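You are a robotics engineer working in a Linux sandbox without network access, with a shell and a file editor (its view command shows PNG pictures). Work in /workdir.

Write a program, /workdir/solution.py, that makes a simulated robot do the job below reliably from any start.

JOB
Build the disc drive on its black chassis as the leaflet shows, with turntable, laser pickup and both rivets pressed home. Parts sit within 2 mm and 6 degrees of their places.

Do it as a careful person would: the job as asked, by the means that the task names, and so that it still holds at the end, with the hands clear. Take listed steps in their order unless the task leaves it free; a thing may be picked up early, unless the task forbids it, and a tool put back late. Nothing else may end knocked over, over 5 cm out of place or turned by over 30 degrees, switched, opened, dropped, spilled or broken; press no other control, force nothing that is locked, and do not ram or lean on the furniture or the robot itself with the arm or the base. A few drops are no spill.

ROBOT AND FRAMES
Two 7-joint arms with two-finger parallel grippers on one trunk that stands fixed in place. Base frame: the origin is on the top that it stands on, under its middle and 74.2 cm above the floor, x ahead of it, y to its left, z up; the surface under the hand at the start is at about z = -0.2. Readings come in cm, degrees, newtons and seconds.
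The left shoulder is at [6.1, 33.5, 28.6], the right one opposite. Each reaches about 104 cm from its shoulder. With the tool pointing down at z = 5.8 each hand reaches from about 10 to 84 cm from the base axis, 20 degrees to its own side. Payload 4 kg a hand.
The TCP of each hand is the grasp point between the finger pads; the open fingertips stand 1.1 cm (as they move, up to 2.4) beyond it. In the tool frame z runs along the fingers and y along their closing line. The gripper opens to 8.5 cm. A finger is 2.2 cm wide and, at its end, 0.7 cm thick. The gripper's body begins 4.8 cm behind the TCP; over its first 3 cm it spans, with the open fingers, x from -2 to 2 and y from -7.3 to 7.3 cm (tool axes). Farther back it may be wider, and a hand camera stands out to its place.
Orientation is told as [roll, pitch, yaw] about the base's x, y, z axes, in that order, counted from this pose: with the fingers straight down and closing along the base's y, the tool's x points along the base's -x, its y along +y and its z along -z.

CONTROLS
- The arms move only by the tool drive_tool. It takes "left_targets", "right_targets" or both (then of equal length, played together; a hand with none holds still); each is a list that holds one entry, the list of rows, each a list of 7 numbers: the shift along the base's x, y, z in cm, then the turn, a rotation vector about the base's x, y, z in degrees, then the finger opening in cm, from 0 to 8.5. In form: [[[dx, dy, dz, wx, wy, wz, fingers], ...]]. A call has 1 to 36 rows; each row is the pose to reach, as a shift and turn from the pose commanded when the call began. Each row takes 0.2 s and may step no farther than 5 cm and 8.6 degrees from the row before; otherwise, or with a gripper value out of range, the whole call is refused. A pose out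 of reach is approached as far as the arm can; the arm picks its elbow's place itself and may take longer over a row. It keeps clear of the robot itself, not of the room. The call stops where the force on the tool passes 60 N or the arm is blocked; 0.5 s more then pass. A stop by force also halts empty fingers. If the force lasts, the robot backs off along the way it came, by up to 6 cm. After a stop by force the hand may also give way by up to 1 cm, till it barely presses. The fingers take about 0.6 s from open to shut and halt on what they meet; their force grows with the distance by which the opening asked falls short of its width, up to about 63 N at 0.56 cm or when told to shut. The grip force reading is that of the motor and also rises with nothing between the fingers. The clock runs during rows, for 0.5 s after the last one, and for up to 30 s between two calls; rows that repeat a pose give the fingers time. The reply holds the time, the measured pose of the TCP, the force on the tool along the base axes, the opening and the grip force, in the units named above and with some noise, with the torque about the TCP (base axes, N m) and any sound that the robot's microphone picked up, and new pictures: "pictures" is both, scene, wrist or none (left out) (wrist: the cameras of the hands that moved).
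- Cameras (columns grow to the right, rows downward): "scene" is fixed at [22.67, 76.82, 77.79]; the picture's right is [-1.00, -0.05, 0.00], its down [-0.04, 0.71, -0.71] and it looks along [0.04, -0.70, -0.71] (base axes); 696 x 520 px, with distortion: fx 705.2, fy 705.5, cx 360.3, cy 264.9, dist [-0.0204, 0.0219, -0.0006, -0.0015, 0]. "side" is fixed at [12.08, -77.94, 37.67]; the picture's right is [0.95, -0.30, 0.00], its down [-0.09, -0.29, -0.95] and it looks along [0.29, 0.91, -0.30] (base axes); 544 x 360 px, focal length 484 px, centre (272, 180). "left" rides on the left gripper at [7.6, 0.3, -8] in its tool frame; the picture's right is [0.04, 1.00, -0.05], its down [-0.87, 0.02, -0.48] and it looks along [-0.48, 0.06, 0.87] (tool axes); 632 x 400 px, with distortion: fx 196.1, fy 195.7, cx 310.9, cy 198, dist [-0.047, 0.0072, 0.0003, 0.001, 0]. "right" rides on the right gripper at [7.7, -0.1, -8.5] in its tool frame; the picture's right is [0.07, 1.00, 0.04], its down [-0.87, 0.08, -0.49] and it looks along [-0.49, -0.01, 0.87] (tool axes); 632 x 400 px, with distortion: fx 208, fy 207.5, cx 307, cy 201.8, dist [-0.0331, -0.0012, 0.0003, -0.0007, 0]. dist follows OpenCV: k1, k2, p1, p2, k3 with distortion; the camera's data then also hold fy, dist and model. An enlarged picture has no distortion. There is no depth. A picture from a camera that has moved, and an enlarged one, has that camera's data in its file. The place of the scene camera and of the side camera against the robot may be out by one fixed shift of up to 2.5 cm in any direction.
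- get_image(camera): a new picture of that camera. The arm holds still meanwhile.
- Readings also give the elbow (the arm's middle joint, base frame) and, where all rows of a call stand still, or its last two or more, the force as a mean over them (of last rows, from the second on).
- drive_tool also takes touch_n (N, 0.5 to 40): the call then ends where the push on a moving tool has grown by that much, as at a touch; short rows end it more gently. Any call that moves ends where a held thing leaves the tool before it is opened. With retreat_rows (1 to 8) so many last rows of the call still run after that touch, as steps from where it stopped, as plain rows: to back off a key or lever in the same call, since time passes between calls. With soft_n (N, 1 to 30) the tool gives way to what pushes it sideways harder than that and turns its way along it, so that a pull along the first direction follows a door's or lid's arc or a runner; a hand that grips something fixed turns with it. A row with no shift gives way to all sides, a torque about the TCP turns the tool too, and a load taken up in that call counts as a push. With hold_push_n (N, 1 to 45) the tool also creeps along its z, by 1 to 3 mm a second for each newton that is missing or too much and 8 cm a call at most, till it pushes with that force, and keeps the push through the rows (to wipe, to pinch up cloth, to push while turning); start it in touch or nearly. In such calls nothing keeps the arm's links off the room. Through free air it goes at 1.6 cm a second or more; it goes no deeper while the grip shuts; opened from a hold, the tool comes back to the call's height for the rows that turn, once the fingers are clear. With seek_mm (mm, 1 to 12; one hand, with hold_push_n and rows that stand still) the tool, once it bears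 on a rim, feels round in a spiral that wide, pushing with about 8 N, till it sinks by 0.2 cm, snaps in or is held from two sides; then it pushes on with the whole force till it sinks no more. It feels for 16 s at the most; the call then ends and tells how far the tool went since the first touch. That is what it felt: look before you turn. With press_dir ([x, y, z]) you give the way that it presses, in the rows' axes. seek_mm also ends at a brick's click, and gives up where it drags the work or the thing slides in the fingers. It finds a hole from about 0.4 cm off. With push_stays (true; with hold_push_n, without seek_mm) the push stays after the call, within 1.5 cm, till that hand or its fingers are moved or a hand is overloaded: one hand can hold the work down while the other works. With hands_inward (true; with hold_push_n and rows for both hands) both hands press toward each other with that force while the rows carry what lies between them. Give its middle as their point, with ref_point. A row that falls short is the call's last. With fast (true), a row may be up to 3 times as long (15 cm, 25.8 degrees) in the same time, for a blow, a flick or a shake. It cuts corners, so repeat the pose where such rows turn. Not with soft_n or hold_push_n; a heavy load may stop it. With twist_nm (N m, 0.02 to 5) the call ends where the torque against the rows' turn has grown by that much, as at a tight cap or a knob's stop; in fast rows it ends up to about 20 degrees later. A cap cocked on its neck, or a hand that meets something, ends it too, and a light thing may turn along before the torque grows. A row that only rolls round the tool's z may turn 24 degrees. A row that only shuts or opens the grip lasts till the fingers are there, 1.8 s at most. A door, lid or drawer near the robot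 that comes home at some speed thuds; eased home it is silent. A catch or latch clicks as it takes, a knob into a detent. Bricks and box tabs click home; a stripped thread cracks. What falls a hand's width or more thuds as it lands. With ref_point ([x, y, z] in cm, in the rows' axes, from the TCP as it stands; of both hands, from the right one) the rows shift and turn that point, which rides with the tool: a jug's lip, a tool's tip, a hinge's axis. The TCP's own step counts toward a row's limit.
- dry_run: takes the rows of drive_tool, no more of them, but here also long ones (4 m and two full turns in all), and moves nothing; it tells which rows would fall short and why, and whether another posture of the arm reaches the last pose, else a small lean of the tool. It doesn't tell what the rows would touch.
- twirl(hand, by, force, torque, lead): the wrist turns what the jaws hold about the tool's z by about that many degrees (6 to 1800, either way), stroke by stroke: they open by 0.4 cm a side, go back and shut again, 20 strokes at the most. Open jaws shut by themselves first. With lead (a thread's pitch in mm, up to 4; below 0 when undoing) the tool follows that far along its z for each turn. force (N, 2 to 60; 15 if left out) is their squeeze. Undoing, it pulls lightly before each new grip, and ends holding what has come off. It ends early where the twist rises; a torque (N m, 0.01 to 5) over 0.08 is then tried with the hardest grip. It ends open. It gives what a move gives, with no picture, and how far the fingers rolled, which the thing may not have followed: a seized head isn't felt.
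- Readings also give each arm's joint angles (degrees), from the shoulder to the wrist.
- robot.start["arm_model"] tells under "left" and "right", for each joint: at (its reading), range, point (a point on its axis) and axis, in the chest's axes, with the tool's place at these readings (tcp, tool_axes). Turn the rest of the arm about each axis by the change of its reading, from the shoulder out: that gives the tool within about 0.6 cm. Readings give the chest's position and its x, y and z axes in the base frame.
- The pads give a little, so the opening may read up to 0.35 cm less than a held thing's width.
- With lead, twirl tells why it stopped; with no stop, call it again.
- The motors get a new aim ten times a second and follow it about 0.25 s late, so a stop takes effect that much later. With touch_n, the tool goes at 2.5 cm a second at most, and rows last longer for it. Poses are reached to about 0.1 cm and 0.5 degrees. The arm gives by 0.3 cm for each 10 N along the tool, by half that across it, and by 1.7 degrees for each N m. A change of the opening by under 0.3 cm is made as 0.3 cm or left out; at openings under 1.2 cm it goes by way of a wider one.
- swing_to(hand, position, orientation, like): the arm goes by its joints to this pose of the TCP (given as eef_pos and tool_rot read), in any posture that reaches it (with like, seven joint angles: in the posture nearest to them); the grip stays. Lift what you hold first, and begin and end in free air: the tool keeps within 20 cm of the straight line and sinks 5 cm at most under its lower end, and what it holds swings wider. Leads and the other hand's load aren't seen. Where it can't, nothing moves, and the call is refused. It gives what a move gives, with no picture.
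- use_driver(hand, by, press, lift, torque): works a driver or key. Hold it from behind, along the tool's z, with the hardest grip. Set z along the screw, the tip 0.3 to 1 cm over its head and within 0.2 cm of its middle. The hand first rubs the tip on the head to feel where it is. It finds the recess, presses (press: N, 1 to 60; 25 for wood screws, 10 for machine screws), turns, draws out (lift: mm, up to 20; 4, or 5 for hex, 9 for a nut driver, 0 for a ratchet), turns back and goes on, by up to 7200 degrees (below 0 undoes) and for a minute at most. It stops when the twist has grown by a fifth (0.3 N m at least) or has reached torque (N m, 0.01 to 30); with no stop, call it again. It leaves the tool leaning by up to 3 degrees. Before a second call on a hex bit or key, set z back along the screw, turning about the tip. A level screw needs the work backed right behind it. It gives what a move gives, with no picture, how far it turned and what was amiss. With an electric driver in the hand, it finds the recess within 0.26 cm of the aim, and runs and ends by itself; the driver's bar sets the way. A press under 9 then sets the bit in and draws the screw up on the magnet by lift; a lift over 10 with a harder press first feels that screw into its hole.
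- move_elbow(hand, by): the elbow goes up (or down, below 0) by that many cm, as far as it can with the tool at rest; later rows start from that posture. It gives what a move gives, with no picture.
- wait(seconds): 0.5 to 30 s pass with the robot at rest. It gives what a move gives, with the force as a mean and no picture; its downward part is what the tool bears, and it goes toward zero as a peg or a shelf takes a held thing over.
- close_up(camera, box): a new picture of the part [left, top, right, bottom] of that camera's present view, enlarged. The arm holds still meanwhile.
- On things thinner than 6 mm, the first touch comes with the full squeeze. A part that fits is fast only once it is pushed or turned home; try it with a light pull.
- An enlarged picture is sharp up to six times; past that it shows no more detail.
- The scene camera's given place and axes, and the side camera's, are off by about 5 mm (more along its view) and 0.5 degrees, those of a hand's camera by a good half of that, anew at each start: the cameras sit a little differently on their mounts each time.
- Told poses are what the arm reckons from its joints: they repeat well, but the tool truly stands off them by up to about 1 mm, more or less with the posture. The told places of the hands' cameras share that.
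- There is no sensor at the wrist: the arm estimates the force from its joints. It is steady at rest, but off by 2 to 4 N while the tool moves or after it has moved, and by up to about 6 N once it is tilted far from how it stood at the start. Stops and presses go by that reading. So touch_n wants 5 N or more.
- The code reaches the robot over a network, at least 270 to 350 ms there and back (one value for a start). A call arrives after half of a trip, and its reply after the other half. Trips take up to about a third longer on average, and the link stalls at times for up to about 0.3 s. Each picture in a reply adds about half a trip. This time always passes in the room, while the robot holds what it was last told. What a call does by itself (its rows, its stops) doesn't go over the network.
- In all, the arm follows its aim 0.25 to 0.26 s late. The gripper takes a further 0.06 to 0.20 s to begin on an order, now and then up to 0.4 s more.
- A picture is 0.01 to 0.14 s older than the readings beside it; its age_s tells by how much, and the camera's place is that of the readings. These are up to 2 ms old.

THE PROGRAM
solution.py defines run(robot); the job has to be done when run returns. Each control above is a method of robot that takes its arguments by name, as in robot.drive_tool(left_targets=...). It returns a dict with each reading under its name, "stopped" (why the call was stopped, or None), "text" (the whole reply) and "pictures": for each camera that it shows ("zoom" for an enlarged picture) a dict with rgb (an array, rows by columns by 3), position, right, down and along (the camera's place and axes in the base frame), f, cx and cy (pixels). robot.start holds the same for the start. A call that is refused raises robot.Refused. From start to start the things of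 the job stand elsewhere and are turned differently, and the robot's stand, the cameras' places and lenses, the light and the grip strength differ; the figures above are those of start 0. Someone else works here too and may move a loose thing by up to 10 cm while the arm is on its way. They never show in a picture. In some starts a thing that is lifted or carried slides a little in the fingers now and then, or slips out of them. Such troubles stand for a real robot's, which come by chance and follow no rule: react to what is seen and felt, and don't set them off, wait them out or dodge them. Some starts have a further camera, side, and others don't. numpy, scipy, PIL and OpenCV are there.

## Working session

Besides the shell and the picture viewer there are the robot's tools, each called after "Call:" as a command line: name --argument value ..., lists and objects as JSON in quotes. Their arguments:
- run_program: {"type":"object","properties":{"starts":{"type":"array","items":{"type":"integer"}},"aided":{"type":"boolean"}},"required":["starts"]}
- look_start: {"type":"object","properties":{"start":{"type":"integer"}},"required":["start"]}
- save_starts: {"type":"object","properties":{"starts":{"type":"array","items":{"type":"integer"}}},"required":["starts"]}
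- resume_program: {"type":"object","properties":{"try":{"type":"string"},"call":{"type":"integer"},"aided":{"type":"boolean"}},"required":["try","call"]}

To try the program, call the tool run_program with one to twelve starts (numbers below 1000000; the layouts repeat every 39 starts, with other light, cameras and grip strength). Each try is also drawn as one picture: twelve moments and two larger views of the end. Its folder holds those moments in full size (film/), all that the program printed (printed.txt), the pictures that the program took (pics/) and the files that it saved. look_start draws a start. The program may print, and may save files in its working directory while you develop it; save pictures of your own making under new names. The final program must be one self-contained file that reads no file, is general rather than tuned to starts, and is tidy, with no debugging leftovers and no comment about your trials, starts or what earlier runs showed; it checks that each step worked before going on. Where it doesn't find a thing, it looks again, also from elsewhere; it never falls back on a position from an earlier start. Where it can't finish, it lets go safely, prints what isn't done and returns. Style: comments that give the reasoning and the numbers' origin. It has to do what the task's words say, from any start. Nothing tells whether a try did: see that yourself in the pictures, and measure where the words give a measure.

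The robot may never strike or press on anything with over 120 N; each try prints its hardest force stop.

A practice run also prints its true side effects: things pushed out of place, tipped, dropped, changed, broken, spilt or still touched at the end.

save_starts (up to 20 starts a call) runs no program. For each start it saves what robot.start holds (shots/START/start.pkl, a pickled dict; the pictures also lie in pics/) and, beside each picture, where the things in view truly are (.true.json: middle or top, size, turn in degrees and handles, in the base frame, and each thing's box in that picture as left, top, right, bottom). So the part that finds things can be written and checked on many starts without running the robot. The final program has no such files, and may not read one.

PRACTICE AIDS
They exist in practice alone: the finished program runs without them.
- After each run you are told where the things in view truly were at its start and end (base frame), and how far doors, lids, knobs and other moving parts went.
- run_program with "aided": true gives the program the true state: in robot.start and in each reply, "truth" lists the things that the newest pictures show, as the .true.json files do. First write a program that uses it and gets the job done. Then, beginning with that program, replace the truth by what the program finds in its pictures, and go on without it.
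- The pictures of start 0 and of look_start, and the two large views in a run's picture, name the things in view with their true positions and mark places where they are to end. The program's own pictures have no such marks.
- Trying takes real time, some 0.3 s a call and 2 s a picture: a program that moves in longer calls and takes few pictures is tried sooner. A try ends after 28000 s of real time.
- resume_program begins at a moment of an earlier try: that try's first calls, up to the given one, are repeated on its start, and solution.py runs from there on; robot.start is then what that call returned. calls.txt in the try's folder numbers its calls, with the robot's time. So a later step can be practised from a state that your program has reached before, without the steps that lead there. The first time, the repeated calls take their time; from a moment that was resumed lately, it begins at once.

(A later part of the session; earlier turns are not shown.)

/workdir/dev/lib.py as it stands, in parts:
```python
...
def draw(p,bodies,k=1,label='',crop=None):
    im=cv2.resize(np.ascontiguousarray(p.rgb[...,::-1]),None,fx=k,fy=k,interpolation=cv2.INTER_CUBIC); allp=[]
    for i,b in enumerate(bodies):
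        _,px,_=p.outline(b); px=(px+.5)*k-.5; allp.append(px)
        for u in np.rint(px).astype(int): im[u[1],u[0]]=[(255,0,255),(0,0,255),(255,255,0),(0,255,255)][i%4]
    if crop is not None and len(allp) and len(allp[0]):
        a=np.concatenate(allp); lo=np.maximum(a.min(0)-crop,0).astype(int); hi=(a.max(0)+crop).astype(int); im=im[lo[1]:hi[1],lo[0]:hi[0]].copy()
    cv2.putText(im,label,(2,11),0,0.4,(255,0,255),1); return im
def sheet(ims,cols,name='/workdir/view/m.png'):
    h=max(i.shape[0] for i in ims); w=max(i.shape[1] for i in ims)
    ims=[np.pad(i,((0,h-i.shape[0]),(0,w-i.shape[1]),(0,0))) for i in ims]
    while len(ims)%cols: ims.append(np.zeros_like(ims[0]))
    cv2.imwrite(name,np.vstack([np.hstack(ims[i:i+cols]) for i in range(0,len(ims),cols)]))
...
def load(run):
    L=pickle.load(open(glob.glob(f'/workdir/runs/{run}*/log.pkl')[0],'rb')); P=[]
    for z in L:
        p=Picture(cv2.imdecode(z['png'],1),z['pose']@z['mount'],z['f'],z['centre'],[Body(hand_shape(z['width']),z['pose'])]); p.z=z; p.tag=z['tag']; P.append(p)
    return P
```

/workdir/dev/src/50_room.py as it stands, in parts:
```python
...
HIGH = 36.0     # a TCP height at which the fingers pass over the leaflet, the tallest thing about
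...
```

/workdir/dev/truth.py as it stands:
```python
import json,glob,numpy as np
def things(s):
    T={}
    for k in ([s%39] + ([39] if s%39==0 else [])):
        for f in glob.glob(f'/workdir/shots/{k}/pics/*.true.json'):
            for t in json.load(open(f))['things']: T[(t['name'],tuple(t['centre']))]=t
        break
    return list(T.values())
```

Call:
run_program --starts '[39,46,48,50,51,55,57,59,61,69,71,73]' --aided true

```text
start 39: the program ran to its end; ended at 76 s after 45 calls; force stops 0; side effects: none; picture: runs/009_start39/film.png
truly, at the start (base frame, cm): rubber damper middle [20.7, 20.9, 1.5], turned 179.0 degrees; rubber damper middle [25.7, 31.8, 1.5], turned -30.0 degrees; rubber damper middle [18.3, 30.4, 1.5], turned 94.0 degrees; rubber damper middle [27.1, 28.9, 1.5], turned -1.0 degrees; motor frame middle [42.1, -16.7, 1.7], turned 55.0 degrees; large gear middle [41.5, 33.5, 1.8], turned -75.0 degrees; double gear middle [46.0, -2.2, 2.0], turned -60.0 degrees; belt pulley middle [30.7, -13.2, 1.9], turned -170.0 degrees; clamp bridge middle [24.0, -14.7, 1.3], turned -172.0 degrees; disc clamper middle [31.2, 27.2, 1.8], turned 114.0 degrees; laser pickup middle [22.2, 2.5, 1.5], turned -2.0 degrees; disc turntable middle [25.8, -26.9, 1.4], turned -98.0 degrees; push rivet middle [22.9, 27.0, 1.4], turned 33.0 degrees; push rivet middle [16.3, 5.1, 1.4], turned -78.0 degrees; drive chassis middle [33.7, 4.3, 4.0], turned -84.0 degrees; teal job board middle [32.7, 4.1, 1.2], turned -84.0 degrees
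truly, at the end (base frame, cm): rubber damper middle [20.7, 20.9, 1.5], turned 179.0 degrees; rubber damper middle [25.7, 31.8, 1.5], turned -30.0 degrees; rubber damper middle [18.3, 30.4, 1.5], turned 94.0 degrees; rubber damper middle [27.1, 28.9, 1.5], turned -1.0 degrees; motor frame middle [42.1, -16.7, 1.7], turned 55.0 degrees; large gear middle [41.5, 33.5, 1.8], turned -75.0 degrees; double gear middle [46.0, -2.2, 2.0], turned -60.0 degrees; belt pulley middle [30.7, -13.2, 1.9], turned -170.0 degrees; clamp bridge middle [24.0, -14.7, 1.3], turned -172.0 degrees; disc clamper middle [31.2, 27.2, 1.8], turned 114.0 degrees; laser pickup middle [22.2, 2.5, 1.5], turned -2.0 degrees; disc turntable middle [25.8, -26.9, 1.4], turned -98.0 degrees; push rivet middle [22.9, 27.0, 1.4], turned 33.0 degrees; push rivet middle [16.3, 5.1, 1.4], turned -78.0 degrees; white signal lead middle [33.2, -53.5, 0.0]; yellow signal lead middle [36.0, -69.0, 0.0]

start 46: the program crashed; ended at 18 s after 16 calls; force stops 0; side effects: none; picture: runs/009_start46/film.png
truly, at the start (base frame, cm): rubber damper middle [31.9, 32.7, 1.6], turned -25.0 degrees; rubber damper middle [25.5, -4.1, 1.6], turned 94.0 degrees; rubber damper middle [20.4, 5.3, 1.6], turned 175.0 degrees; rubber damper middle [46.2, 26.2, 1.6], turned 122.0 degrees; motor frame middle [41.4, -17.5, 1.8], turned 149.0 degrees; large gear middle [44.6, 31.4, 1.9], turned -93.0 degrees; double gear middle [48.4, 18.1, 2.1], turned 14.0 degrees; belt pulley middle [38.3, 27.0, 2.0], turned -158.0 degrees; clamp bridge middle [22.6, -18.1, 1.4], turned -90.0 degrees; disc clamper middle [25.1, -25.6, 1.9], turned -35.0 degrees; laser pickup middle [33.9, -12.2, 1.6], turned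 92.0 degrees; disc turntable middle [18.5, -26.1, 1.5], turned 124.0 degrees; push rivet middle [33.6, 18.5, 1.5], turned -26.0 degrees; push rivet middle [26.6, 9.1, 1.5], turned -84.0 degrees; drive chassis middle [36.2, 2.3, 4.0], turned -96.0 degrees; teal job board middle [35.1, 2.4, 1.3], turned -96.0 degrees
truly, at the end (base frame, cm): rubber damper middle [31.9, 32.7, 1.6], turned -25.0 degrees; rubber damper middle [25.5, -4.1, 1.6], turned 94.0 degrees; rubber damper middle [20.4, 5.3, 1.6], turned 175.0 degrees; rubber damper middle [46.2, 26.2, 1.6], turned 122.0 degrees; motor frame middle [41.4, -17.5, 1.8], turned 149.0 degrees; large gear middle [44.6, 31.4, 1.9], turned -93.0 degrees; double gear middle [48.4, 18.1, 2.1], turned 14.0 degrees; belt pulley middle [38.3, 27.0, 2.0], turned -158.0 degrees; clamp bridge middle [22.6, -18.1, 1.4], turned -90.0 degrees; disc clamper middle [25.1, -25.6, 1.9], turned -35.0 degrees; laser pickup middle [33.9, -12.2, 1.6], turned 92.0 degrees; disc turntable middle [18.5, -26.1, 1.5], turned 124.0 degrees; push rivet middle [33.6, 18.5, 1.5], turned -26.0 degrees; push rivet middle [26.6, 9.1, 1.5], turned -84.0 degrees; drive chassis middle [36.2, 2.3, 4.0], turned -96.0 degrees; teal job board middle [35.1, 2.4, 1.3], turned -96.0 degrees
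Traceback (most recent call last):
  File "solution.py", line 848, in run
    try: _run(_Tr(robot))
         ~~~~^^^^^^^^^^^^
  File "solution.py", line 806, in run
    p=np.array([33,-8,0.]); room.go_to_one(vp(p,52,[r],180)); look(r,p,24,'overview')
                            ~~~~~~~~~~~~~~^^^^^^^^^^^^^^^^^^
  File "solution.py", line 787, in go_to_one
    self.travel(arm, pose, corners=corners)
    ~~~~~~~~~~~^^^^^^^^^^^^^^^^^^^^^^^^^^^^
  File "solution.py", line 741, in travel
    self.park(self.other(arm))
    ~~~~~~~~~^^^^^^^^^^^^^^^^^
  File "solution.py", line 756, in park
    self.travel(arm, arm.park)
    ~~~~~~~~~~~^^^^^^^^^^^^^^^
  File "solution.py", line 752, in travel
    raise Trouble('the %s hand found no way to its goal' % arm.side)
<run_path>.Trouble: the left hand found no way to its goal

start 48: the program ran to its end; ended at 73 s after 45 calls; force stops 0; side effects: none; picture: runs/009_start48/film.png
truly, at the start (base frame, cm): rubber damper middle [27.8, 17.5, 1.3], turned -167.0 degrees; rubber damper middle [17.8, 11.6, 0.3], turned 72.0 degrees; rubber damper middle [17.3, 19.5, 0.3], turned -18.0 degrees; rubber damper middle [26.4, 24.5, 1.3], turned -150.0 degrees; motor frame middle [44.5, -19.6, 1.5], turned 74.0 degrees; large gear middle [39.5, 30.0, 1.1], turned 122.0 degrees; double gear middle [31.9, 21.6, 1.8], turned -86.0 degrees; belt pulley middle [46.7, 14.5, 1.7], turned -85.0 degrees; clamp bridge middle [27.2, -20.5, 1.1], turned 175.0 degrees; disc clamper middle [22.8, 13.7, 1.6], turned 6.0 degrees; laser pickup middle [21.4, -33.1, 0.8], turned -9.0 degrees; disc turntable middle [38.2, -26.6, 1.2], turned -180.0 degrees; push rivet middle [25.1, 1.5, 1.2], turned 47.0 degrees; push rivet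 middle [20.2, -24.1, 0.3], turned -112.0 degrees; drive chassis middle [35.9, -1.3, 3.6], turned -85.0 degrees; teal job board middle [34.9, -1.3, 1.0], turned -85.0 degrees
truly, at the end (base frame, cm): rubber damper middle [27.8, 17.5, 1.3], turned -167.0 degrees; rubber damper middle [17.8, 11.6, 0.3], turned 72.0 degrees; rubber damper middle [17.3, 19.5, 0.3], turned -18.0 degrees; rubber damper middle [26.4, 24.5, 1.3], turned -150.0 degrees; motor frame middle [44.5, -19.6, 1.5], turned 74.0 degrees; large gear middle [39.5, 30.0, 1.1], turned 122.0 degrees; double gear middle [31.9, 21.6, 1.8], turned -86.0 degrees; belt pulley middle [46.7, 14.5, 1.7], turned -85.0 degrees; clamp bridge middle [27.2, -20.5, 1.1], turned 175.0 degrees; disc clamper middle [22.8, 13.7, 1.6], turned 6.0 degrees; laser pickup middle [21.4, -33.1, 0.8], turned -9.0 degrees; disc turntable middle [38.2, -26.6, 1.2], turned -180.0 degrees; push rivet middle [25.1, 1.5, 1.2], turned 47.0 degrees; push rivet middle [20.2, -24.1, 0.3], turned -112.0 degrees; yellow signal lead middle [32.7, -69.2, -0.1]; white signal lead middle [36.6, -57.4, -0.1]

start 50: the program ran to its end; ended at 72 s after 45 calls; force stops 0; side effects: none; picture: runs/009_start50/film.png
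truly, at the start (base frame, cm): rubber damper middle [15.0, 28.6, 0.1], turned 89.0 degrees; rubber damper middle [21.3, 33.3, 0.9], turned -143.0 degrees; rubber damper middle [40.0, 37.5, 0.0], turned -174.0 degrees; rubber damper middle [17.0, 33.2, 0.9], turned -93.0 degrees; motor frame middle [41.3, -12.0, 1.1], turned 92.0 degrees; large gear middle [46.8, 33.4, 1.1], turned 54.0 degrees; double gear middle [41.3, 27.7, 1.4], turned 127.0 degrees; belt pulley middle [23.4, 0.6, 1.3], turned 69.0 degrees; clamp bridge middle [24.3, -12.9, 0.7], turned 177.0 degrees; disc clamper middle [30.8, 27.4, 1.2], turned 136.0 degrees; laser pickup middle [28.1, -23.3, 0.9], turned 31.0 degrees; disc turntable middle [33.5, -12.6, 0.8], turned -144.0 degrees; push rivet middle [32.1, 23.1, 0.8], turned 169.0 degrees; push rivet middle [21.3, 19.6, 0.8], turned 149.0 degrees; drive chassis middle [34.3, 6.3, 3.2], turned -87.0 degrees; teal job board middle [33.3, 6.3, 0.6], turned -87.0 degrees
truly, at the end (base frame, cm): rubber damper middle [15.0, 28.6, 0.1], turned 89.0 degrees; rubber damper middle [21.3, 33.3, 0.9], turned -143.0 degrees; rubber damper middle [40.0, 37.5, 0.0], turned -174.0 degrees; rubber damper middle [17.0, 33.2, 0.9], turned -93.0 degrees; motor frame middle [41.3, -12.0, 1.1], turned 92.0 degrees; large gear middle [46.8, 33.4, 1.1], turned 54.0 degrees; double gear middle [41.3, 27.7, 1.4], turned 127.0 degrees; belt pulley middle [23.4, 0.6, 1.3], turned 69.0 degrees; clamp bridge middle [24.3, -12.9, 0.7], turned 177.0 degrees; disc clamper middle [30.8, 27.4, 1.2], turned 136.0 degrees; laser pickup middle [28.1, -23.3, 0.9], turned 31.0 degrees; disc turntable middle [33.5, -12.6, 0.8], turned -144.0 degrees; push rivet middle [32.1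, 23.1, 0.8], turned 169.0 degrees; push rivet middle [21.3, 19.6, 0.8], turned 149.0 degrees; yellow signal lead middle [33.3, -60.3, -0.5]; red signal lead middle [32.0, -74.5, -0.5]

start 51: the program ran to its end; ended at 71 s after 44 calls; force stops 0; side effects: none; picture: runs/009_start51/film.png
truly, at the start (base frame, cm): rubber damper middle [22.3, 15.7, 0.7], turned 28.0 degrees; rubber damper middle [36.0, 26.4, -0.2], turned -117.0 degrees; rubber damper middle [29.2, 12.1, 0.7], turned 82.0 degrees; rubber damper middle [16.5, 21.9, -0.2], turned 53.0 degrees; motor frame middle [47.0, -21.0, 0.9], turned -76.0 degrees; large gear middle [41.6, 25.4, 0.9], turned -92.0 degrees; double gear middle [36.9, 16.6, 1.2], turned 96.0 degrees; belt pulley middle [22.4, -6.8, 1.1], turned 3.0 degrees; clamp bridge middle [27.9, -24.5, 0.5], turned -164.0 degrees; disc clamper middle [33.1, 19.5, 1.0], turned -5.0 degrees; laser pickup middle [33.7, -34.5, -0.2], turned 22.0 degrees; disc turntable middle [23.6, -11.2, 0.6], turned -68.0 degrees; push rivet middle [25.2, 1.5, 0.6], turned 58.0 degrees; push rivet middle [23.2, 22.9, 0.6], turned -178.0 degrees; drive chassis middle [35.8, -3.3, 2.9], turned -84.0 degrees; teal job board middle [34.8, -3.4, 0.4], turned -84.0 degrees
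truly, at the end (base frame, cm): rubber damper middle [22.3, 15.7, 0.7], turned 28.0 degrees; rubber damper middle [36.0, 26.4, -0.2], turned -117.0 degrees; rubber damper middle [29.2, 12.1, 0.7], turned 82.0 degrees; rubber damper middle [16.5, 21.9, -0.2], turned 53.0 degrees; motor frame middle [47.0, -21.0, 0.9], turned -76.0 degrees; large gear middle [41.6, 25.4, 0.9], turned -92.0 degrees; double gear middle [36.9, 16.6, 1.2], turned 96.0 degrees; belt pulley middle [22.4, -6.8, 1.1], turned 3.0 degrees; clamp bridge middle [27.9, -24.5, 0.5], turned -164.0 degrees; disc clamper middle [33.1, 19.5, 1.0], turned -5.0 degrees; laser pickup middle [33.7, -34.5, -0.2], turned 22.0 degrees; disc turntable middle [23.6, -11.2, 0.6], turned -68.0 degrees; push rivet middle [25.2, 1.5, 0.6], turned 58.0 degrees; push rivet middle [23.2, 22.9, 0.6], turned -178.0 degrees; white signal lead middle [38.3, -62.0, -0.7]; yellow signal lead middle [35.2, -72.7, -0.7]

start 55: the program crashed; ended at 65 s after 40 calls; force stops 0; side effects: none; picture: runs/009_start55/film.png
truly, at the start (base frame, cm): rubber damper middle [17.2, 13.5, 1.3], turned -172.0 degrees; rubber damper middle [24.9, 29.3, 1.3], turned -70.0 degrees; rubber damper middle [21.7, 26.9, 1.3], turned -95.0 degrees; rubber damper middle [26.8, 17.3, 1.3], turned -108.0 degrees; motor frame middle [42.1, -20.6, 1.5], turned 67.0 degrees; large gear middle [40.5, 27.3, 1.6], turned -50.0 degrees; double gear middle [38.0, 15.9, 1.8], turned 78.0 degrees; belt pulley middle [33.0, 21.7, 1.7], turned -145.0 degrees; clamp bridge middle [24.6, -20.2, 1.1], turned 41.0 degrees; disc clamper middle [21.9, -1.7, 1.6], turned -39.0 degrees; laser pickup middle [40.5, -29.2, 1.3], turned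 -115.0 degrees; disc turntable middle [29.6, -31.0, 0.9], turned 74.0 degrees; push rivet middle [14.3, -1.0, 0.3], turned -173.0 degrees; push rivet middle [17.9, 33.7, 0.3], turned -10.0 degrees; drive chassis middle [33.3, 0.2, 3.7], turned -87.0 degrees; teal job board middle [32.3, 0.2, 1.0], turned -87.0 degrees
truly, at the end (base frame, cm): rubber damper middle [17.2, 13.5, 1.3], turned -172.0 degrees; rubber damper middle [24.9, 29.3, 1.3], turned -70.0 degrees; rubber damper middle [21.7, 26.9, 1.3], turned -95.0 degrees; rubber damper middle [26.8, 17.3, 1.3], turned -108.0 degrees; motor frame middle [42.1, -20.6, 1.5], turned 67.0 degrees; large gear middle [40.5, 27.3, 1.6], turned -50.0 degrees; double gear middle [38.0, 15.9, 1.8], turned 78.0 degrees; belt pulley middle [33.0, 21.7, 1.7], turned -145.0 degrees; clamp bridge middle [24.6, -20.2, 1.1], turned 41.0 degrees; disc clamper middle [21.9, -1.7, 1.6], turned -39.0 degrees; laser pickup middle [40.5, -29.2, 1.3], turned -115.0 degrees; disc turntable middle [29.6, -31.0, 0.9], turned 74.0 degrees; push rivet middle [14.3, -1.0, 0.3], turned -173.0 degrees; push rivet middle [17.9, 33.7, 0.3], turned -10.0 degrees; drive chassis middle [33.3, 0.2, 3.7], turned -87.0 degrees; teal job board middle [32.3, 0.2, 1.0], turned -87.0 degrees
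Traceback (most recent call last):
  File "solution.py", line 848, in run
    try: _run(_Tr(robot))
         ~~~~^^^^^^^^^^^^
  File "solution.py", line 813, in run
    room.go_to_one(vp(ch.world((0,0,2)),d,[a],yw)); look(a,ch.world((0,0,2)),8.5,'cal')
    ~~~~~~~~~~~~~~^^^^^^^^^^^^^^^^^^^^^^^^^^^^^^^^
  File "solution.py", line 787, in go_to_one
    self.travel(arm, pose, corners=corners)
    ~~~~~~~~~~~^^^^^^^^^^^^^^^^^^^^^^^^^^^^
  File "solution.py", line 752, in travel
    raise Trouble('the %s hand found no way to its goal' % arm.side)
<run_path>.Trouble: the left hand found no way to its goal

start 57: the program ran to its end; ended at 78 s after 46 calls; force stops 0; side effects: none; picture: runs/009_start57/film.png
truly, at the start (base frame, cm): rubber damper middle [37.0, 28.9, 0.3], turned 143.0 degrees; rubber damper middle [18.3, 6.0, 0.3], turned -72.0 degrees; rubber damper middle [25.0, 16.5, 1.2], turned 129.0 degrees; rubber damper middle [30.4, 28.6, 0.3], turned -86.0 degrees; motor frame middle [44.4, -19.6, 1.4], turned 29.0 degrees; large gear middle [44.2, 30.0, 1.0], turned -174.0 degrees; double gear middle [37.7, 22.7, 1.7], turned -127.0 degrees; belt pulley middle [45.9, 17.7, 1.6], turned -111.0 degrees; clamp bridge middle [27.5, -23.5, 1.1], turned -177.0 degrees; disc clamper middle [21.8, -12.6, 1.5], turned 13.0 degrees; laser pickup middle [24.9, -4.5, 1.2], turned -23.0 degrees; disc turntable middle [37.1, -25.2, 1.2], turned 106.0 degrees; push rivet middle [18.2, 11.2, 0.3], turned 96.0 degrees; push rivet middle [27.1, 27.9, 0.3], turned -49.0 degrees; drive chassis middle [36.2, -1.9, 3.5], turned -84.0 degrees; teal job board middle [35.2, -2.0, 0.9], turned -84.0 degrees
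truly, at the end (base frame, cm): rubber damper middle [37.0, 28.9, 0.3], turned 143.0 degrees; rubber damper middle [18.3, 6.0, 0.3], turned -72.0 degrees; rubber damper middle [25.0, 16.5, 1.2], turned 129.0 degrees; rubber damper middle [30.4, 28.6, 0.3], turned -86.0 degrees; motor frame middle [44.4, -19.6, 1.4], turned 29.0 degrees; large gear middle [44.2, 30.0, 1.0], turned -174.0 degrees; double gear middle [37.7, 22.7, 1.7], turned -127.0 degrees; belt pulley middle [45.9, 17.7, 1.6], turned -111.0 degrees; clamp bridge middle [27.5, -23.5, 1.1], turned -177.0 degrees; disc clamper middle [21.8, -12.6, 1.5], turned 13.0 degrees; laser pickup middle [24.9, -4.5, 1.2], turned -23.0 degrees; disc turntable middle [37.1, -25.2, 1.2], turned 106.0 degrees; push rivet middle [18.2, 11.2, 0.3], turned 96.0 degrees; push rivet middle [27.1, 27.9, 0.3], turned -49.0 degrees; yellow signal lead middle [34.3, -62.1, 0.0]; white signal lead middle [35.4, -59.7, -0.1]

start 59: the program ran to its end; ended at 77 s after 46 calls; force stops 0; side effects: none; picture: runs/009_start59/film.png
truly, at the start (base frame, cm): rubber damper middle [30.6, 30.7, 0.6], turned 82.0 degrees; rubber damper middle [25.0, 18.9, 0.6], turned 127.0 degrees; rubber damper middle [27.2, 31.2, 0.6], turned 91.0 degrees; rubber damper middle [44.8, 27.8, 0.6], turned 157.0 degrees; motor frame middle [41.1, -17.4, 0.8], turned -88.0 degrees; large gear middle [48.6, 31.4, 0.9], turned -8.0 degrees; double gear middle [39.5, 22.2, 1.1], turned 79.0 degrees; belt pulley middle [47.9, 8.4, 1.0], turned -53.0 degrees; clamp bridge middle [21.0, -16.4, 0.5], turned 66.0 degrees; disc clamper middle [18.7, -26.3, 0.1], turned 99.0 degrees; laser pickup middle [33.2, -12.2, 0.7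], turned 53.0 degrees; disc turntable middle [37.0, -26.9, -0.3], turned -61.0 degrees; push rivet middle [28.5, 18.0, 0.6], turned -24.0 degrees; push rivet middle [22.0, 5.8, 0.6], turned -85.0 degrees; drive chassis middle [34.8, 3.8, 3.0], turned -91.0 degrees; teal job board middle [33.8, 3.9, 0.3], turned -91.0 degrees
truly, at the end (base frame, cm): rubber damper middle [30.6, 30.7, 0.6], turned 82.0 degrees; rubber damper middle [25.0, 18.9, 0.6], turned 127.0 degrees; rubber damper middle [27.2, 31.2, 0.6], turned 91.0 degrees; rubber damper middle [44.8, 27.8, 0.6], turned 157.0 degrees; motor frame middle [41.1, -17.4, 0.8], turned -88.0 degrees; large gear middle [48.6, 31.4, 0.9], turned -8.0 degrees; double gear middle [39.5, 22.2, 1.1], turned 79.0 degrees; belt pulley middle [47.9, 8.4, 1.0], turned -53.0 degrees; clamp bridge middle [21.0, -16.4, 0.5], turned 66.0 degrees; disc clamper middle [18.7, -26.3, 0.1], turned 99.0 degrees; laser pickup middle [33.2, -12.2, 0.7], turned 53.0 degrees; disc turntable middle [37.0, -26.9, -0.3], turned -61.0 degrees; push rivet middle [28.5, 18.0, 0.6], turned -24.0 degrees; push rivet middle [22.0, 5.8, 0.6], turned -85.0 degrees; yellow signal lead middle [29.2, -63.9, -0.7]; white signal lead middle [28.6, -53.6, -0.7]

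start 61: the program crashed; ended at 18 s after 16 calls; force stops 0; side effects: none; picture: runs/009_start61/film.png
truly, at the start (base frame, cm): rubber damper middle [33.2, 9.6, 0.9], turned -145.0 degrees; rubber damper middle [41.1, 23.6, 0.0], turned 177.0 degrees; rubber damper middle [22.4, 13.2, 0.9], turned -113.0 degrees; rubber damper middle [53.2, 16.8, 0.1], turned 88.0 degrees; motor frame middle [41.6, -27.0, 1.1], turned -67.0 degrees; large gear middle [48.7, 22.1, 1.2], turned 69.0 degrees; double gear middle [47.4, -1.5, 1.4], turned 67.0 degrees; belt pulley middle [29.7, 17.1, 1.3], turned 97.0 degrees; clamp bridge middle [24.6, -26.6, 0.8], turned 173.0 degrees; disc clamper middle [47.0, 11.8, 1.2], turned 168.0 degrees; laser pickup middle [30.8, -28.0, 0.9], turned -65.0 degrees; disc turntable middle [34.2, -35.4, 0.9], turned 15.0 degrees; push rivet middle [24.4, 17.0, 0.9], turned 130.0 degrees; push rivet middle [34.3, -22.1, 0.9], turned -80.0 degrees; drive chassis middle [35.8, -7.1, 3.3], turned -93.0 degrees; teal job board middle [34.8, -7.0, 0.6], turned -93.0 degrees
truly, at the end (base frame, cm): rubber damper middle [33.2, 9.6, 0.9], turned -145.0 degrees; rubber damper middle [41.1, 23.6, 0.0], turned 177.0 degrees; rubber damper middle [22.4, 13.2, 0.9], turned -113.0 degrees; rubber damper middle [53.2, 16.8, 0.1], turned 88.0 degrees; motor frame middle [41.6, -27.0, 1.1], turned -67.0 degrees; large gear middle [48.7, 22.1, 1.2], turned 69.0 degrees; double gear middle [47.4, -1.5, 1.4], turned 67.0 degrees; belt pulley middle [29.7, 17.1, 1.3], turned 97.0 degrees; clamp bridge middle [24.6, -26.6, 0.8], turned 173.0 degrees; disc clamper middle [47.0, 11.8, 1.2], turned 168.0 degrees; laser pickup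 middle [30.8, -28.0, 0.9], turned -65.0 degrees; disc turntable middle [34.2, -35.4, 0.9], turned 15.0 degrees; push rivet middle [24.4, 17.0, 0.9], turned 130.0 degrees; push rivet middle [34.3, -22.1, 0.9], turned -80.0 degrees; drive chassis middle [35.8, -7.1, 3.3], turned -93.0 degrees; polishing cloth middle [27.0, 47.4, 0.7], its own corners [[24.0, 59.1, -0.6], [27.7, 50.5, -0.6], [39.4, 36.8, -0.6], [19.4, 43.1, -0.6]], 35% lying open
Traceback (most recent call last):
  File "solution.py", line 848, in run
    try: _run(_Tr(robot))
         ~~~~^^^^^^^^^^^^
  File "solution.py", line 806, in run
    p=np.array([33,-8,0.]); room.go_to_one(vp(p,52,[r],180)); look(r,p,24,'overview')
                            ~~~~~~~~~~~~~~^^^^^^^^^^^^^^^^^^
  File "solution.py", line 787, in go_to_one
    self.travel(arm, pose, corners=corners)
    ~~~~~~~~~~~^^^^^^^^^^^^^^^^^^^^^^^^^^^^
  File "solution.py", line 741, in travel
    self.park(self.other(arm))
    ~~~~~~~~~^^^^^^^^^^^^^^^^^
  File "solution.py", line 756, in park
    self.travel(arm, arm.park)
    ~~~~~~~~~~~^^^^^^^^^^^^^^^
  File "solution.py", line 752, in travel
    raise Trouble('the %s hand found no way to its goal' % arm.side)
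<run_path>.Trouble: the left hand found no way to its goal

start 69: the program ran to its end; ended at 69 s after 43 calls; force stops 0; side effects: none; picture: runs/009_start69/film.png
truly, at the start (base frame, cm): rubber damper middle [32.2, 27.9, 1.4], turned -180.0 degrees; rubber damper middle [27.4, 19.6, 1.4], turned -16.0 degrees; rubber damper middle [14.5, 32.0, 0.6], turned 12.0 degrees; rubber damper middle [23.8, 31.5, 0.7], turned -174.0 degrees; motor frame middle [42.8, -13.5, 1.6], turned 63.0 degrees; large gear middle [41.3, 34.4, 1.2], turned 28.0 degrees; double gear middle [45.5, -2.4, 1.9], turned 68.0 degrees; belt pulley middle [41.8, 27.3, 1.8], turned 150.0 degrees; clamp bridge middle [27.2, -15.4, 1.3], turned 170.0 degrees; disc clamper middle [25.2, -4.4, 1.7], turned 17.0 degrees; laser pickup middle [19.4, -18.7, 0.6], turned 50.0 degrees; disc turntable middle [33.9, -27.0, 0.5], turned -175.0 degrees; push rivet middle [22.5, 0.3, 1.4], turned 172.0 degrees; push rivet middle [20.9, 15.6, 1.4], turned 150.0 degrees; drive chassis middle [34.5, 3.6, 3.6], turned -84.0 degrees; teal job board middle [33.5, 3.5, 1.1], turned -84.0 degrees
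truly, at the end (base frame, cm): rubber damper middle [32.2, 27.9, 1.4], turned -180.0 degrees; rubber damper middle [27.4, 19.6, 1.4], turned -16.0 degrees; rubber damper middle [14.5, 32.0, 0.6], turned 12.0 degrees; rubber damper middle [23.8, 31.5, 0.7], turned -174.0 degrees; motor frame middle [42.8, -13.5, 1.6], turned 63.0 degrees; large gear middle [41.3, 34.4, 1.2], turned 28.0 degrees; double gear middle [45.5, -2.4, 1.9], turned 68.0 degrees; belt pulley middle [41.8, 27.3, 1.8], turned 150.0 degrees; clamp bridge middle [27.2, -15.4, 1.3], turned 170.0 degrees; disc clamper middle [25.2, -4.4, 1.7], turned 17.0 degrees; laser pickup middle [19.4, -18.7, 0.6], turned 50.0 degrees; disc turntable middle [33.9, -27.0, 0.5], turned -175.0 degrees; push rivet middle [22.5, 0.3, 1.4], turned 172.0 degrees; push rivet middle [20.9, 15.6, 1.4], turned 150.0 degrees; yellow signal lead middle [33.1, -63.2, 0.2]; white signal lead middle [33.5, -49.7, 0.1]

start 71: the program crashed; ended at 17 s after 11 calls; force stops 0; side effects: none; picture: runs/009_start71/film.png
truly, at the start (base frame, cm): rubber damper middle [28.2, 2.7, 0.1], turned 113.0 degrees; rubber damper middle [33.1, -0.1, 1.0], turned 31.0 degrees; rubber damper middle [24.5, -4.2, 1.0], turned 45.0 degrees; rubber damper middle [31.4, -7.9, 1.0], turned -117.0 degrees; motor frame middle [43.8, -46.6, 1.1], turned 53.0 degrees; large gear middle [40.7, -0.2, 1.2], turned 66.0 degrees; double gear middle [34.3, -4.1, 1.4], turned 1.0 degrees; belt pulley middle [43.9, -6.7, 1.3], turned 95.0 degrees; clamp bridge middle [29.8, -45.5, 0.8], turned 180.0 degrees; disc clamper middle [24.2, -28.8, 1.2], turned 160.0 degrees; laser pickup middle [33.9, -53.6, 1.0], turned -117.0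 degrees; disc turntable middle [34.6, -43.4, 0.9], turned 136.0 degrees; push rivet middle [36.8, 1.4, 0.9], turned 78.0 degrees; push rivet middle [26.0, -36.4, 0.9], turned 90.0 degrees; drive chassis middle [37.2, -26.4, 3.2], turned -83.0 degrees; teal job board middle [36.2, -26.5, 0.7], turned -83.0 degrees
truly, at the end (base frame, cm): rubber damper middle [28.2, 2.7, 0.1], turned 113.0 degrees; rubber damper middle [33.1, -0.1, 1.0], turned 31.0 degrees; rubber damper middle [24.5, -4.2, 1.0], turned 45.0 degrees; rubber damper middle [31.4, -7.9, 1.0], turned -117.0 degrees; motor frame middle [43.8, -46.6, 1.1], turned 53.0 degrees; large gear middle [40.7, -0.2, 1.2], turned 66.0 degrees; double gear middle [34.3, -4.1, 1.4], turned 1.0 degrees; belt pulley middle [43.9, -6.7, 1.3], turned 95.0 degrees; clamp bridge middle [29.8, -45.5, 0.8], turned 180.0 degrees; disc clamper middle [24.2, -28.8, 1.2], turned 160.0 degrees; laser pickup middle [33.9, -53.6, 1.0], turned -117.0 degrees; disc turntable middle [34.6, -43.4, 0.9], turned 136.0 degrees; push rivet middle [36.8, 1.4, 0.9], turned 78.0 degrees; push rivet middle [26.0, -36.4, 0.9], turned 90.0 degrees; drive chassis middle [37.2, -26.4, 3.2], turned -83.0 degrees
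Traceback (most recent call last):
  File "solution.py", line 848, in run
    try: _run(_Tr(robot))
         ~~~~^^^^^^^^^^^^
  File "solution.py", line 809, in run
    p=apply(C,(5,24,11)); room.go_to_one(room.viewpoints(p,45,[r],C[:3,:3]@unit(np.array([0,1,-1.])))); look(r,p,24,'leaflet')
                          ~~~~~~~~~~~~~~^^^^^^^^^^^^^^^^^^^^^^^^^^^^^^^^^^^^^^^^^^^^^^^^^^^^^^^^^^^^^^
  File "solution.py", line 789, in go_to_one
    raise Trouble('no hand can get there')
<run_path>.Trouble: no hand can get there

start 73: the program crashed; ended at 17 s after 11 calls; force stops 0; side effects: none; picture: runs/009_start73/film.png
truly, at the start (base frame, cm): rubber damper middle [25.0, 5.1, -0.2], turned 82.0 degrees; rubber damper middle [17.1, -1.1, -0.2], turned -101.0 degrees; rubber damper middle [16.1, 4.0, -0.2], turned 130.0 degrees; rubber damper middle [38.0, 5.6, -0.2], turned -172.0 degrees; motor frame middle [45.0, -42.6, 0.8], turned -24.0 degrees; large gear middle [46.2, 3.7, 0.9], turned -74.0 degrees; double gear middle [47.6, -9.4, 1.1], turned -115.0 degrees; belt pulley middle [23.4, -12.7, 1.0], turned 97.0 degrees; clamp bridge middle [27.2, -46.6, 0.5], turned 166.0 degrees; disc clamper middle [35.8, -0.2, 0.9], turned -91.0 degrees; laser pickup middle [24.2, -34.8, 0.6], turned 175.0 degrees; disc turntable middle [35.5, -52.5, 0.6], turned -110.0 degrees; push rivet middle [31.4, -10.7, 0.6], turned 77.0 degrees; push rivet middle [29.5, -7.1, 0.6], turned 64.0 degrees; disc drive leaflet middle [62.0, -22.3, 12.0], turned -84.0 degrees; drive chassis middle [36.2, -24.9, 2.9], turned -84.0 degrees
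truly, at the end (base frame, cm): rubber damper middle [25.0, 5.1, -0.2], turned 82.0 degrees; rubber damper middle [17.1, -1.1, -0.2], turned -101.0 degrees; rubber damper middle [16.1, 4.0, -0.2], turned 130.0 degrees; rubber damper middle [38.0, 5.6, -0.2], turned -172.0 degrees; motor frame middle [45.0, -42.6, 0.8], turned -24.0 degrees; large gear middle [46.2, 3.7, 0.9], turned -74.0 degrees; double gear middle [47.6, -9.4, 1.1], turned -115.0 degrees; belt pulley middle [23.4, -12.7, 1.0], turned 97.0 degrees; clamp bridge middle [27.2, -46.6, 0.5], turned 166.0 degrees; disc clamper middle [35.8, -0.2, 0.9], turned -91.0 degrees; laser pickup middle [24.2, -34.8, 0.6], turned 175.0 degrees; disc turntable middle [35.5, -52.5, 0.6], turned -110.0 degrees; push rivet middle [31.4, -10.7, 0.6], turned 77.0 degrees; push rivet middle [29.5, -7.1, 0.6], turned 64.0 degrees; spray bottle middle [-1.6, 53.2, 4.2], turned -43.0 degrees
Traceback (most recent call last):
  File "solution.py", line 848, in run
    try: _run(_Tr(robot))
         ~~~~^^^^^^^^^^^^
  File "solution.py", line 809, in run
    p=apply(C,(5,24,11)); room.go_to_one(room.viewpoints(p,45,[r],C[:3,:3]@unit(np.array([0,1,-1.])))); look(r,p,24,'leaflet')
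                          ~~~~~~~~~~~~~~^^^^^^^^^^^^^^^^^^^^^^^^^^^^^^^^^^^^^^^^^^^^^^^^^^^^^^^^^^^^^^
  File "solution.py", line 789, in go_to_one
    raise Trouble('no hand can get there')
<run_path>.Trouble: no hand can get there
```

```bash
cd /workdir; cut -c1-220 runs/009_start46/log.txt | sed -n '1p;5,12p'; echo; tail -n 6 runs/009_start55/log.txt | cut -c1-220; echo;  cut -c1-220 runs/009_start61/log.txt | sed -n '1p;5,8p'; python - <<'E'
import pickle
st=pickle.load(open('/workdir/shots/0/start.pkl','rb'))
for s in('left','right'): print(st['arm_model'][s]['range'])
for s in range(0,40,3):
    st=pickle.load(open(f'/workdir/shots/{s}/start.pkl','rb')); print(s,[int(v) for v in st['left_eef_pos']],[int(v) for v in st['left_joint angles']],[int(v) for v in st['right_eef_pos']],[int(v) for v in st['right_joint angles']])
E
```

```text
  #1 1/1s l drive 2  [37.99, 33.75, 35.98] [0.2, -0.4, 0.0] F [2.0, 1.4, -1.3] w 8.51 0.1 q [112, -38, 66, 97, 35, 98, 134]  
  #9 10/8s l drive 9 {'fast': True} [33.66, 44.38, 35.91] [0.3, -0.3, -46.7] F [1.8, -0.3, 0.5] w 8.51 0.1 q [106, -57, 47, 100, 44, 117, 175]  
  #10 11/9s l move_ 1 {'by': 18.703380642045914} [33.68, 44.35, 35.93] [0.4, -0.2, -46.6] F [1.8, -0.2, 0.4] w 8.51 0.0 q [106, -56, 47, 100, 44, 117, 175]  
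  #11 12/10s l drive 6 {'fast': True} [33.58, 44.37, 35.83] [0.4, -0.2, -47.2] F [1.3, 0.1, 0.6] w 8.51 0.1 q [106, -57, 47, 100, 44, 117, 175]  
  #12 13/10s l move_ 1 {'by': 18.819720416964756} [33.59, 44.37, 35.83] [0.4, -0.2, -47.1] F [1.3, 0.3, 0.7] w 8.51 0.0 q [106, -57, 47, 100, 44, 117, 175]  
  #13 14/11s l drive 6 {'fast': True} [33.59, 44.37, 35.83] [0.4, -0.2, -47.1] F [1.5, 0.3, 0.7] w 8.51 0.1 q [106, -57, 47, 100, 44, 117, 175]  
  #14 16/12s l move_ 1 {'by': 18.820070034321546} [33.59, 44.37, 35.83] [0.4, -0.2, -47.1] F [1.3, 0.3, 0.8] w 8.51 0.0 q [106, -57, 47, 100, 44, 117, 175]  
  #15 17/12s l drive 6 {'fast': True} [33.47, 44.38, 35.75] [0.4, -0.2, -47.6] F [1.3, 0.7, 1.3] w 8.51 0.0 q [106, -57, 47, 100, 44, 117, 175]  
  #16 18/13s l move_ 1 {'by': 18.926285644120824} [33.47, 44.38, 35.75] [0.4, -0.2, -47.6] F [1.4, 0.7, 1.2] w 8.51 0.0 q [106, -57, 47, 100, 44, 117, 175]  

  #35 59/39s l drive 9 {'fast': True} [33.04, 4.09, 17.67] [-0.1, 0.3, 76.7] F [1.1, 0.2, 0.5] w 8.51 0.1 q [175, -47, 95, 109, 50, 72, 7]  
  #36 60/40s l move_ 1 {'by': 10.693014913055492} [33.04, 4.09, 17.67] [-0.2, 0.3, 76.7] F [1.3, 0.1, 0.7] w 8.51 0.0 q [175, -47, 95, 109, 50, 72, 7]  
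  #37 62/41s l drive 7 {'fast': True} [33.04, 3.9, 17.66] [-0.2, 0.8, 80.7] F [0.4, 0.7, 0.3] w 8.51 0.0 q [175, -47, 96, 109, 50, 71, 3]  
  #38 63/41s l move_ 1 {'by': 10.311950778678096} [33.03, 3.9, 17.65] [-0.2, 0.8, 80.7] F [0.5, 0.7, 0.3] w 8.51 0.1 q [175, -47, 96, 109, 50, 71, 3]  
  #39 64/42s l drive 7 {'fast': True} [33.11, 3.69, 17.77] [-0.6, 1.2, 84.6] F [0.0, 1.0, 0.6] w 8.51 0.0 q [175, -46, 97, 109, 49, 70, 0]  
  #40 65/43s l move_ 1 {'by': 9.860311784351417} [33.11, 3.69, 17.77] [-0.5, 1.3, 84.6] F [0.1, 1.0, 0.6] w 8.51 0.1 q [175, -46, 97, 109, 49, 70, 0]  

  #1 2/1s l drive 5  [37.94, 34.75, 36.01] [0.0, -0.3, 0.0] F [0.7, 1.4, -1.1] w 8.53 0.0 q [-72, 23, -96, 94, 23, 88, 154]  
  #9 10/8s l drive 9 {'fast': True} [33.84, 44.83, 35.95] [-0.1, -0.3, -45.5] F [0.8, 0.9, 0.1] w 8.53 0.2 q [-70, 57, -129, 97, 46, 117, 175]  
  #10 11/9s l move_ 1 {'by': 18.728738577467716} [33.78, 44.85, 35.96] [0.2, -0.1, -45.5] F [0.5, -0.5, -0.6] w 8.53 0.0 q [-70, 56, -129, 97, 46, 117, 175]  
  #11 12/10s l drive 6 {'fast': True} [33.78, 44.86, 35.96] [0.2, -0.1, -45.5] F [0.4, -0.5, -0.5] w 8.53 0.1 q [-70, 56, -129, 97, 46, 117, 175]  
  #12 14/10s l move_ 1 {'by': 18.614815933469153} [33.78, 44.85, 35.96] [0.2, -0.1, -45.5] F [0.4, -0.5, -0.6] w 8.53 0.0 q [-70, 56, -129, 97, 46, 117, 175]  
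[[-175.0, 175.0], [-126.0, 126.0], [-175.0, 175.0], [2.0, 145.0], [-175.0, 175.0], [-117.0, 117.0], [-175.0, 175.0]]
[[-175.0, 175.0], [-126.0, 126.0], [-175.0, 175.0], [2.0, 145.0], [-175.0, 175.0], [-117.0, 117.0], [-175.0, 175.0]]
0 [45, 49, 30] [13, 20, 51, 88, -16, 79, -140] [37, 2, 27] [47, 24, -1, 81, 0, 74, 131]
3 [41, 43, 34] [19, 8, 42, 92, -6, 81, -156] [37, 1, 31] [48, 22, 1, 77, 0, 80, 132]
6 [53, 5, 31] [21, 35, -16, 56, 9, 88, 144] [45, -29, 28] [-44, 41, -88, 93, 41, 86, 133]
9 [54, 50, 24] [6, 35, 47, 77, -25, 78, -139] [37, -1, 33] [45, 18, 1, 78, 0, 83, 135]
12 [41, 43, 31] [16, 9, 39, 97, -6, 75, -156] [37, -2, 34] [43, 17, 0, 78, 0, 84, 135]
15 [40, 22, 28] [-16, 11, -40, 100, 7, 70, 154] [45, -9, 25] [12, 25, -28, 86, 12, 71, 137]
18 [44, 54, 27] [-3, 21, 36, 89, -13, 73, -138] [37, 0, 31] [47, 20, 1, 79, 0, 80, 134]
21 [45, 29, 33] [-42, 25, -72, 86, 24, 85, 150] [36, -8, 32] [25, 12, -16, 88, 3, 79, 137]
24 [48, 55, 31] [1, 27, 48, 76, -20, 84, -134] [37, 1, 35] [47, 21, 0, 70, 0, 87, 132]
27 [48, 23, 32] [-26, 29, -64, 80, 26, 86, 144] [44, -11, 31] [0, 23, -42, 81, 15, 81, 136]
30 [37, 26, 31] [118, -24, 81, 103, 24, 81, 138] [37, 0, 34] [45, 19, 0, 76, 0, 84, 134]
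33 [51, 27, 25] [-28, 35, -60, 84, 31, 78, 146] [44, -10, 28] [7, 23, -33, 84, 13, 75, 138]
36 [43, 15, 27] [-2, 20, -37, 93, 13, 71, 142] [42, -17, 27] [-11, 20, -46, 95, 15, 71, 141]
39 [37, 54, 35] [-9, 9, 29, 87, -4, 84, -140] [37, 4, 28] [50, 25, 0, 77, 0, 77, 130]
```

```bash
cd /workdir
cat > /tmp/a.py <<'E'
exec(open('dev/lib.py').read())
ims=[]
for s in (39,48,50,51,55,57,59,69,71,73):
    P=load(f'009_start{s}')
    ims+=[draw(p,[],0.6,f'{s}') for p in P if p.tag=='overview']
for s in (39,50,51,55,57,69):
    P=load(f'009_start{s}')
    ims+=[draw(p,[],0.6,f'{s}') for p in P if p.tag=='leaflet']
sheet(ims,4)
E
python /tmp/a.py
```

```text
(no output)
```

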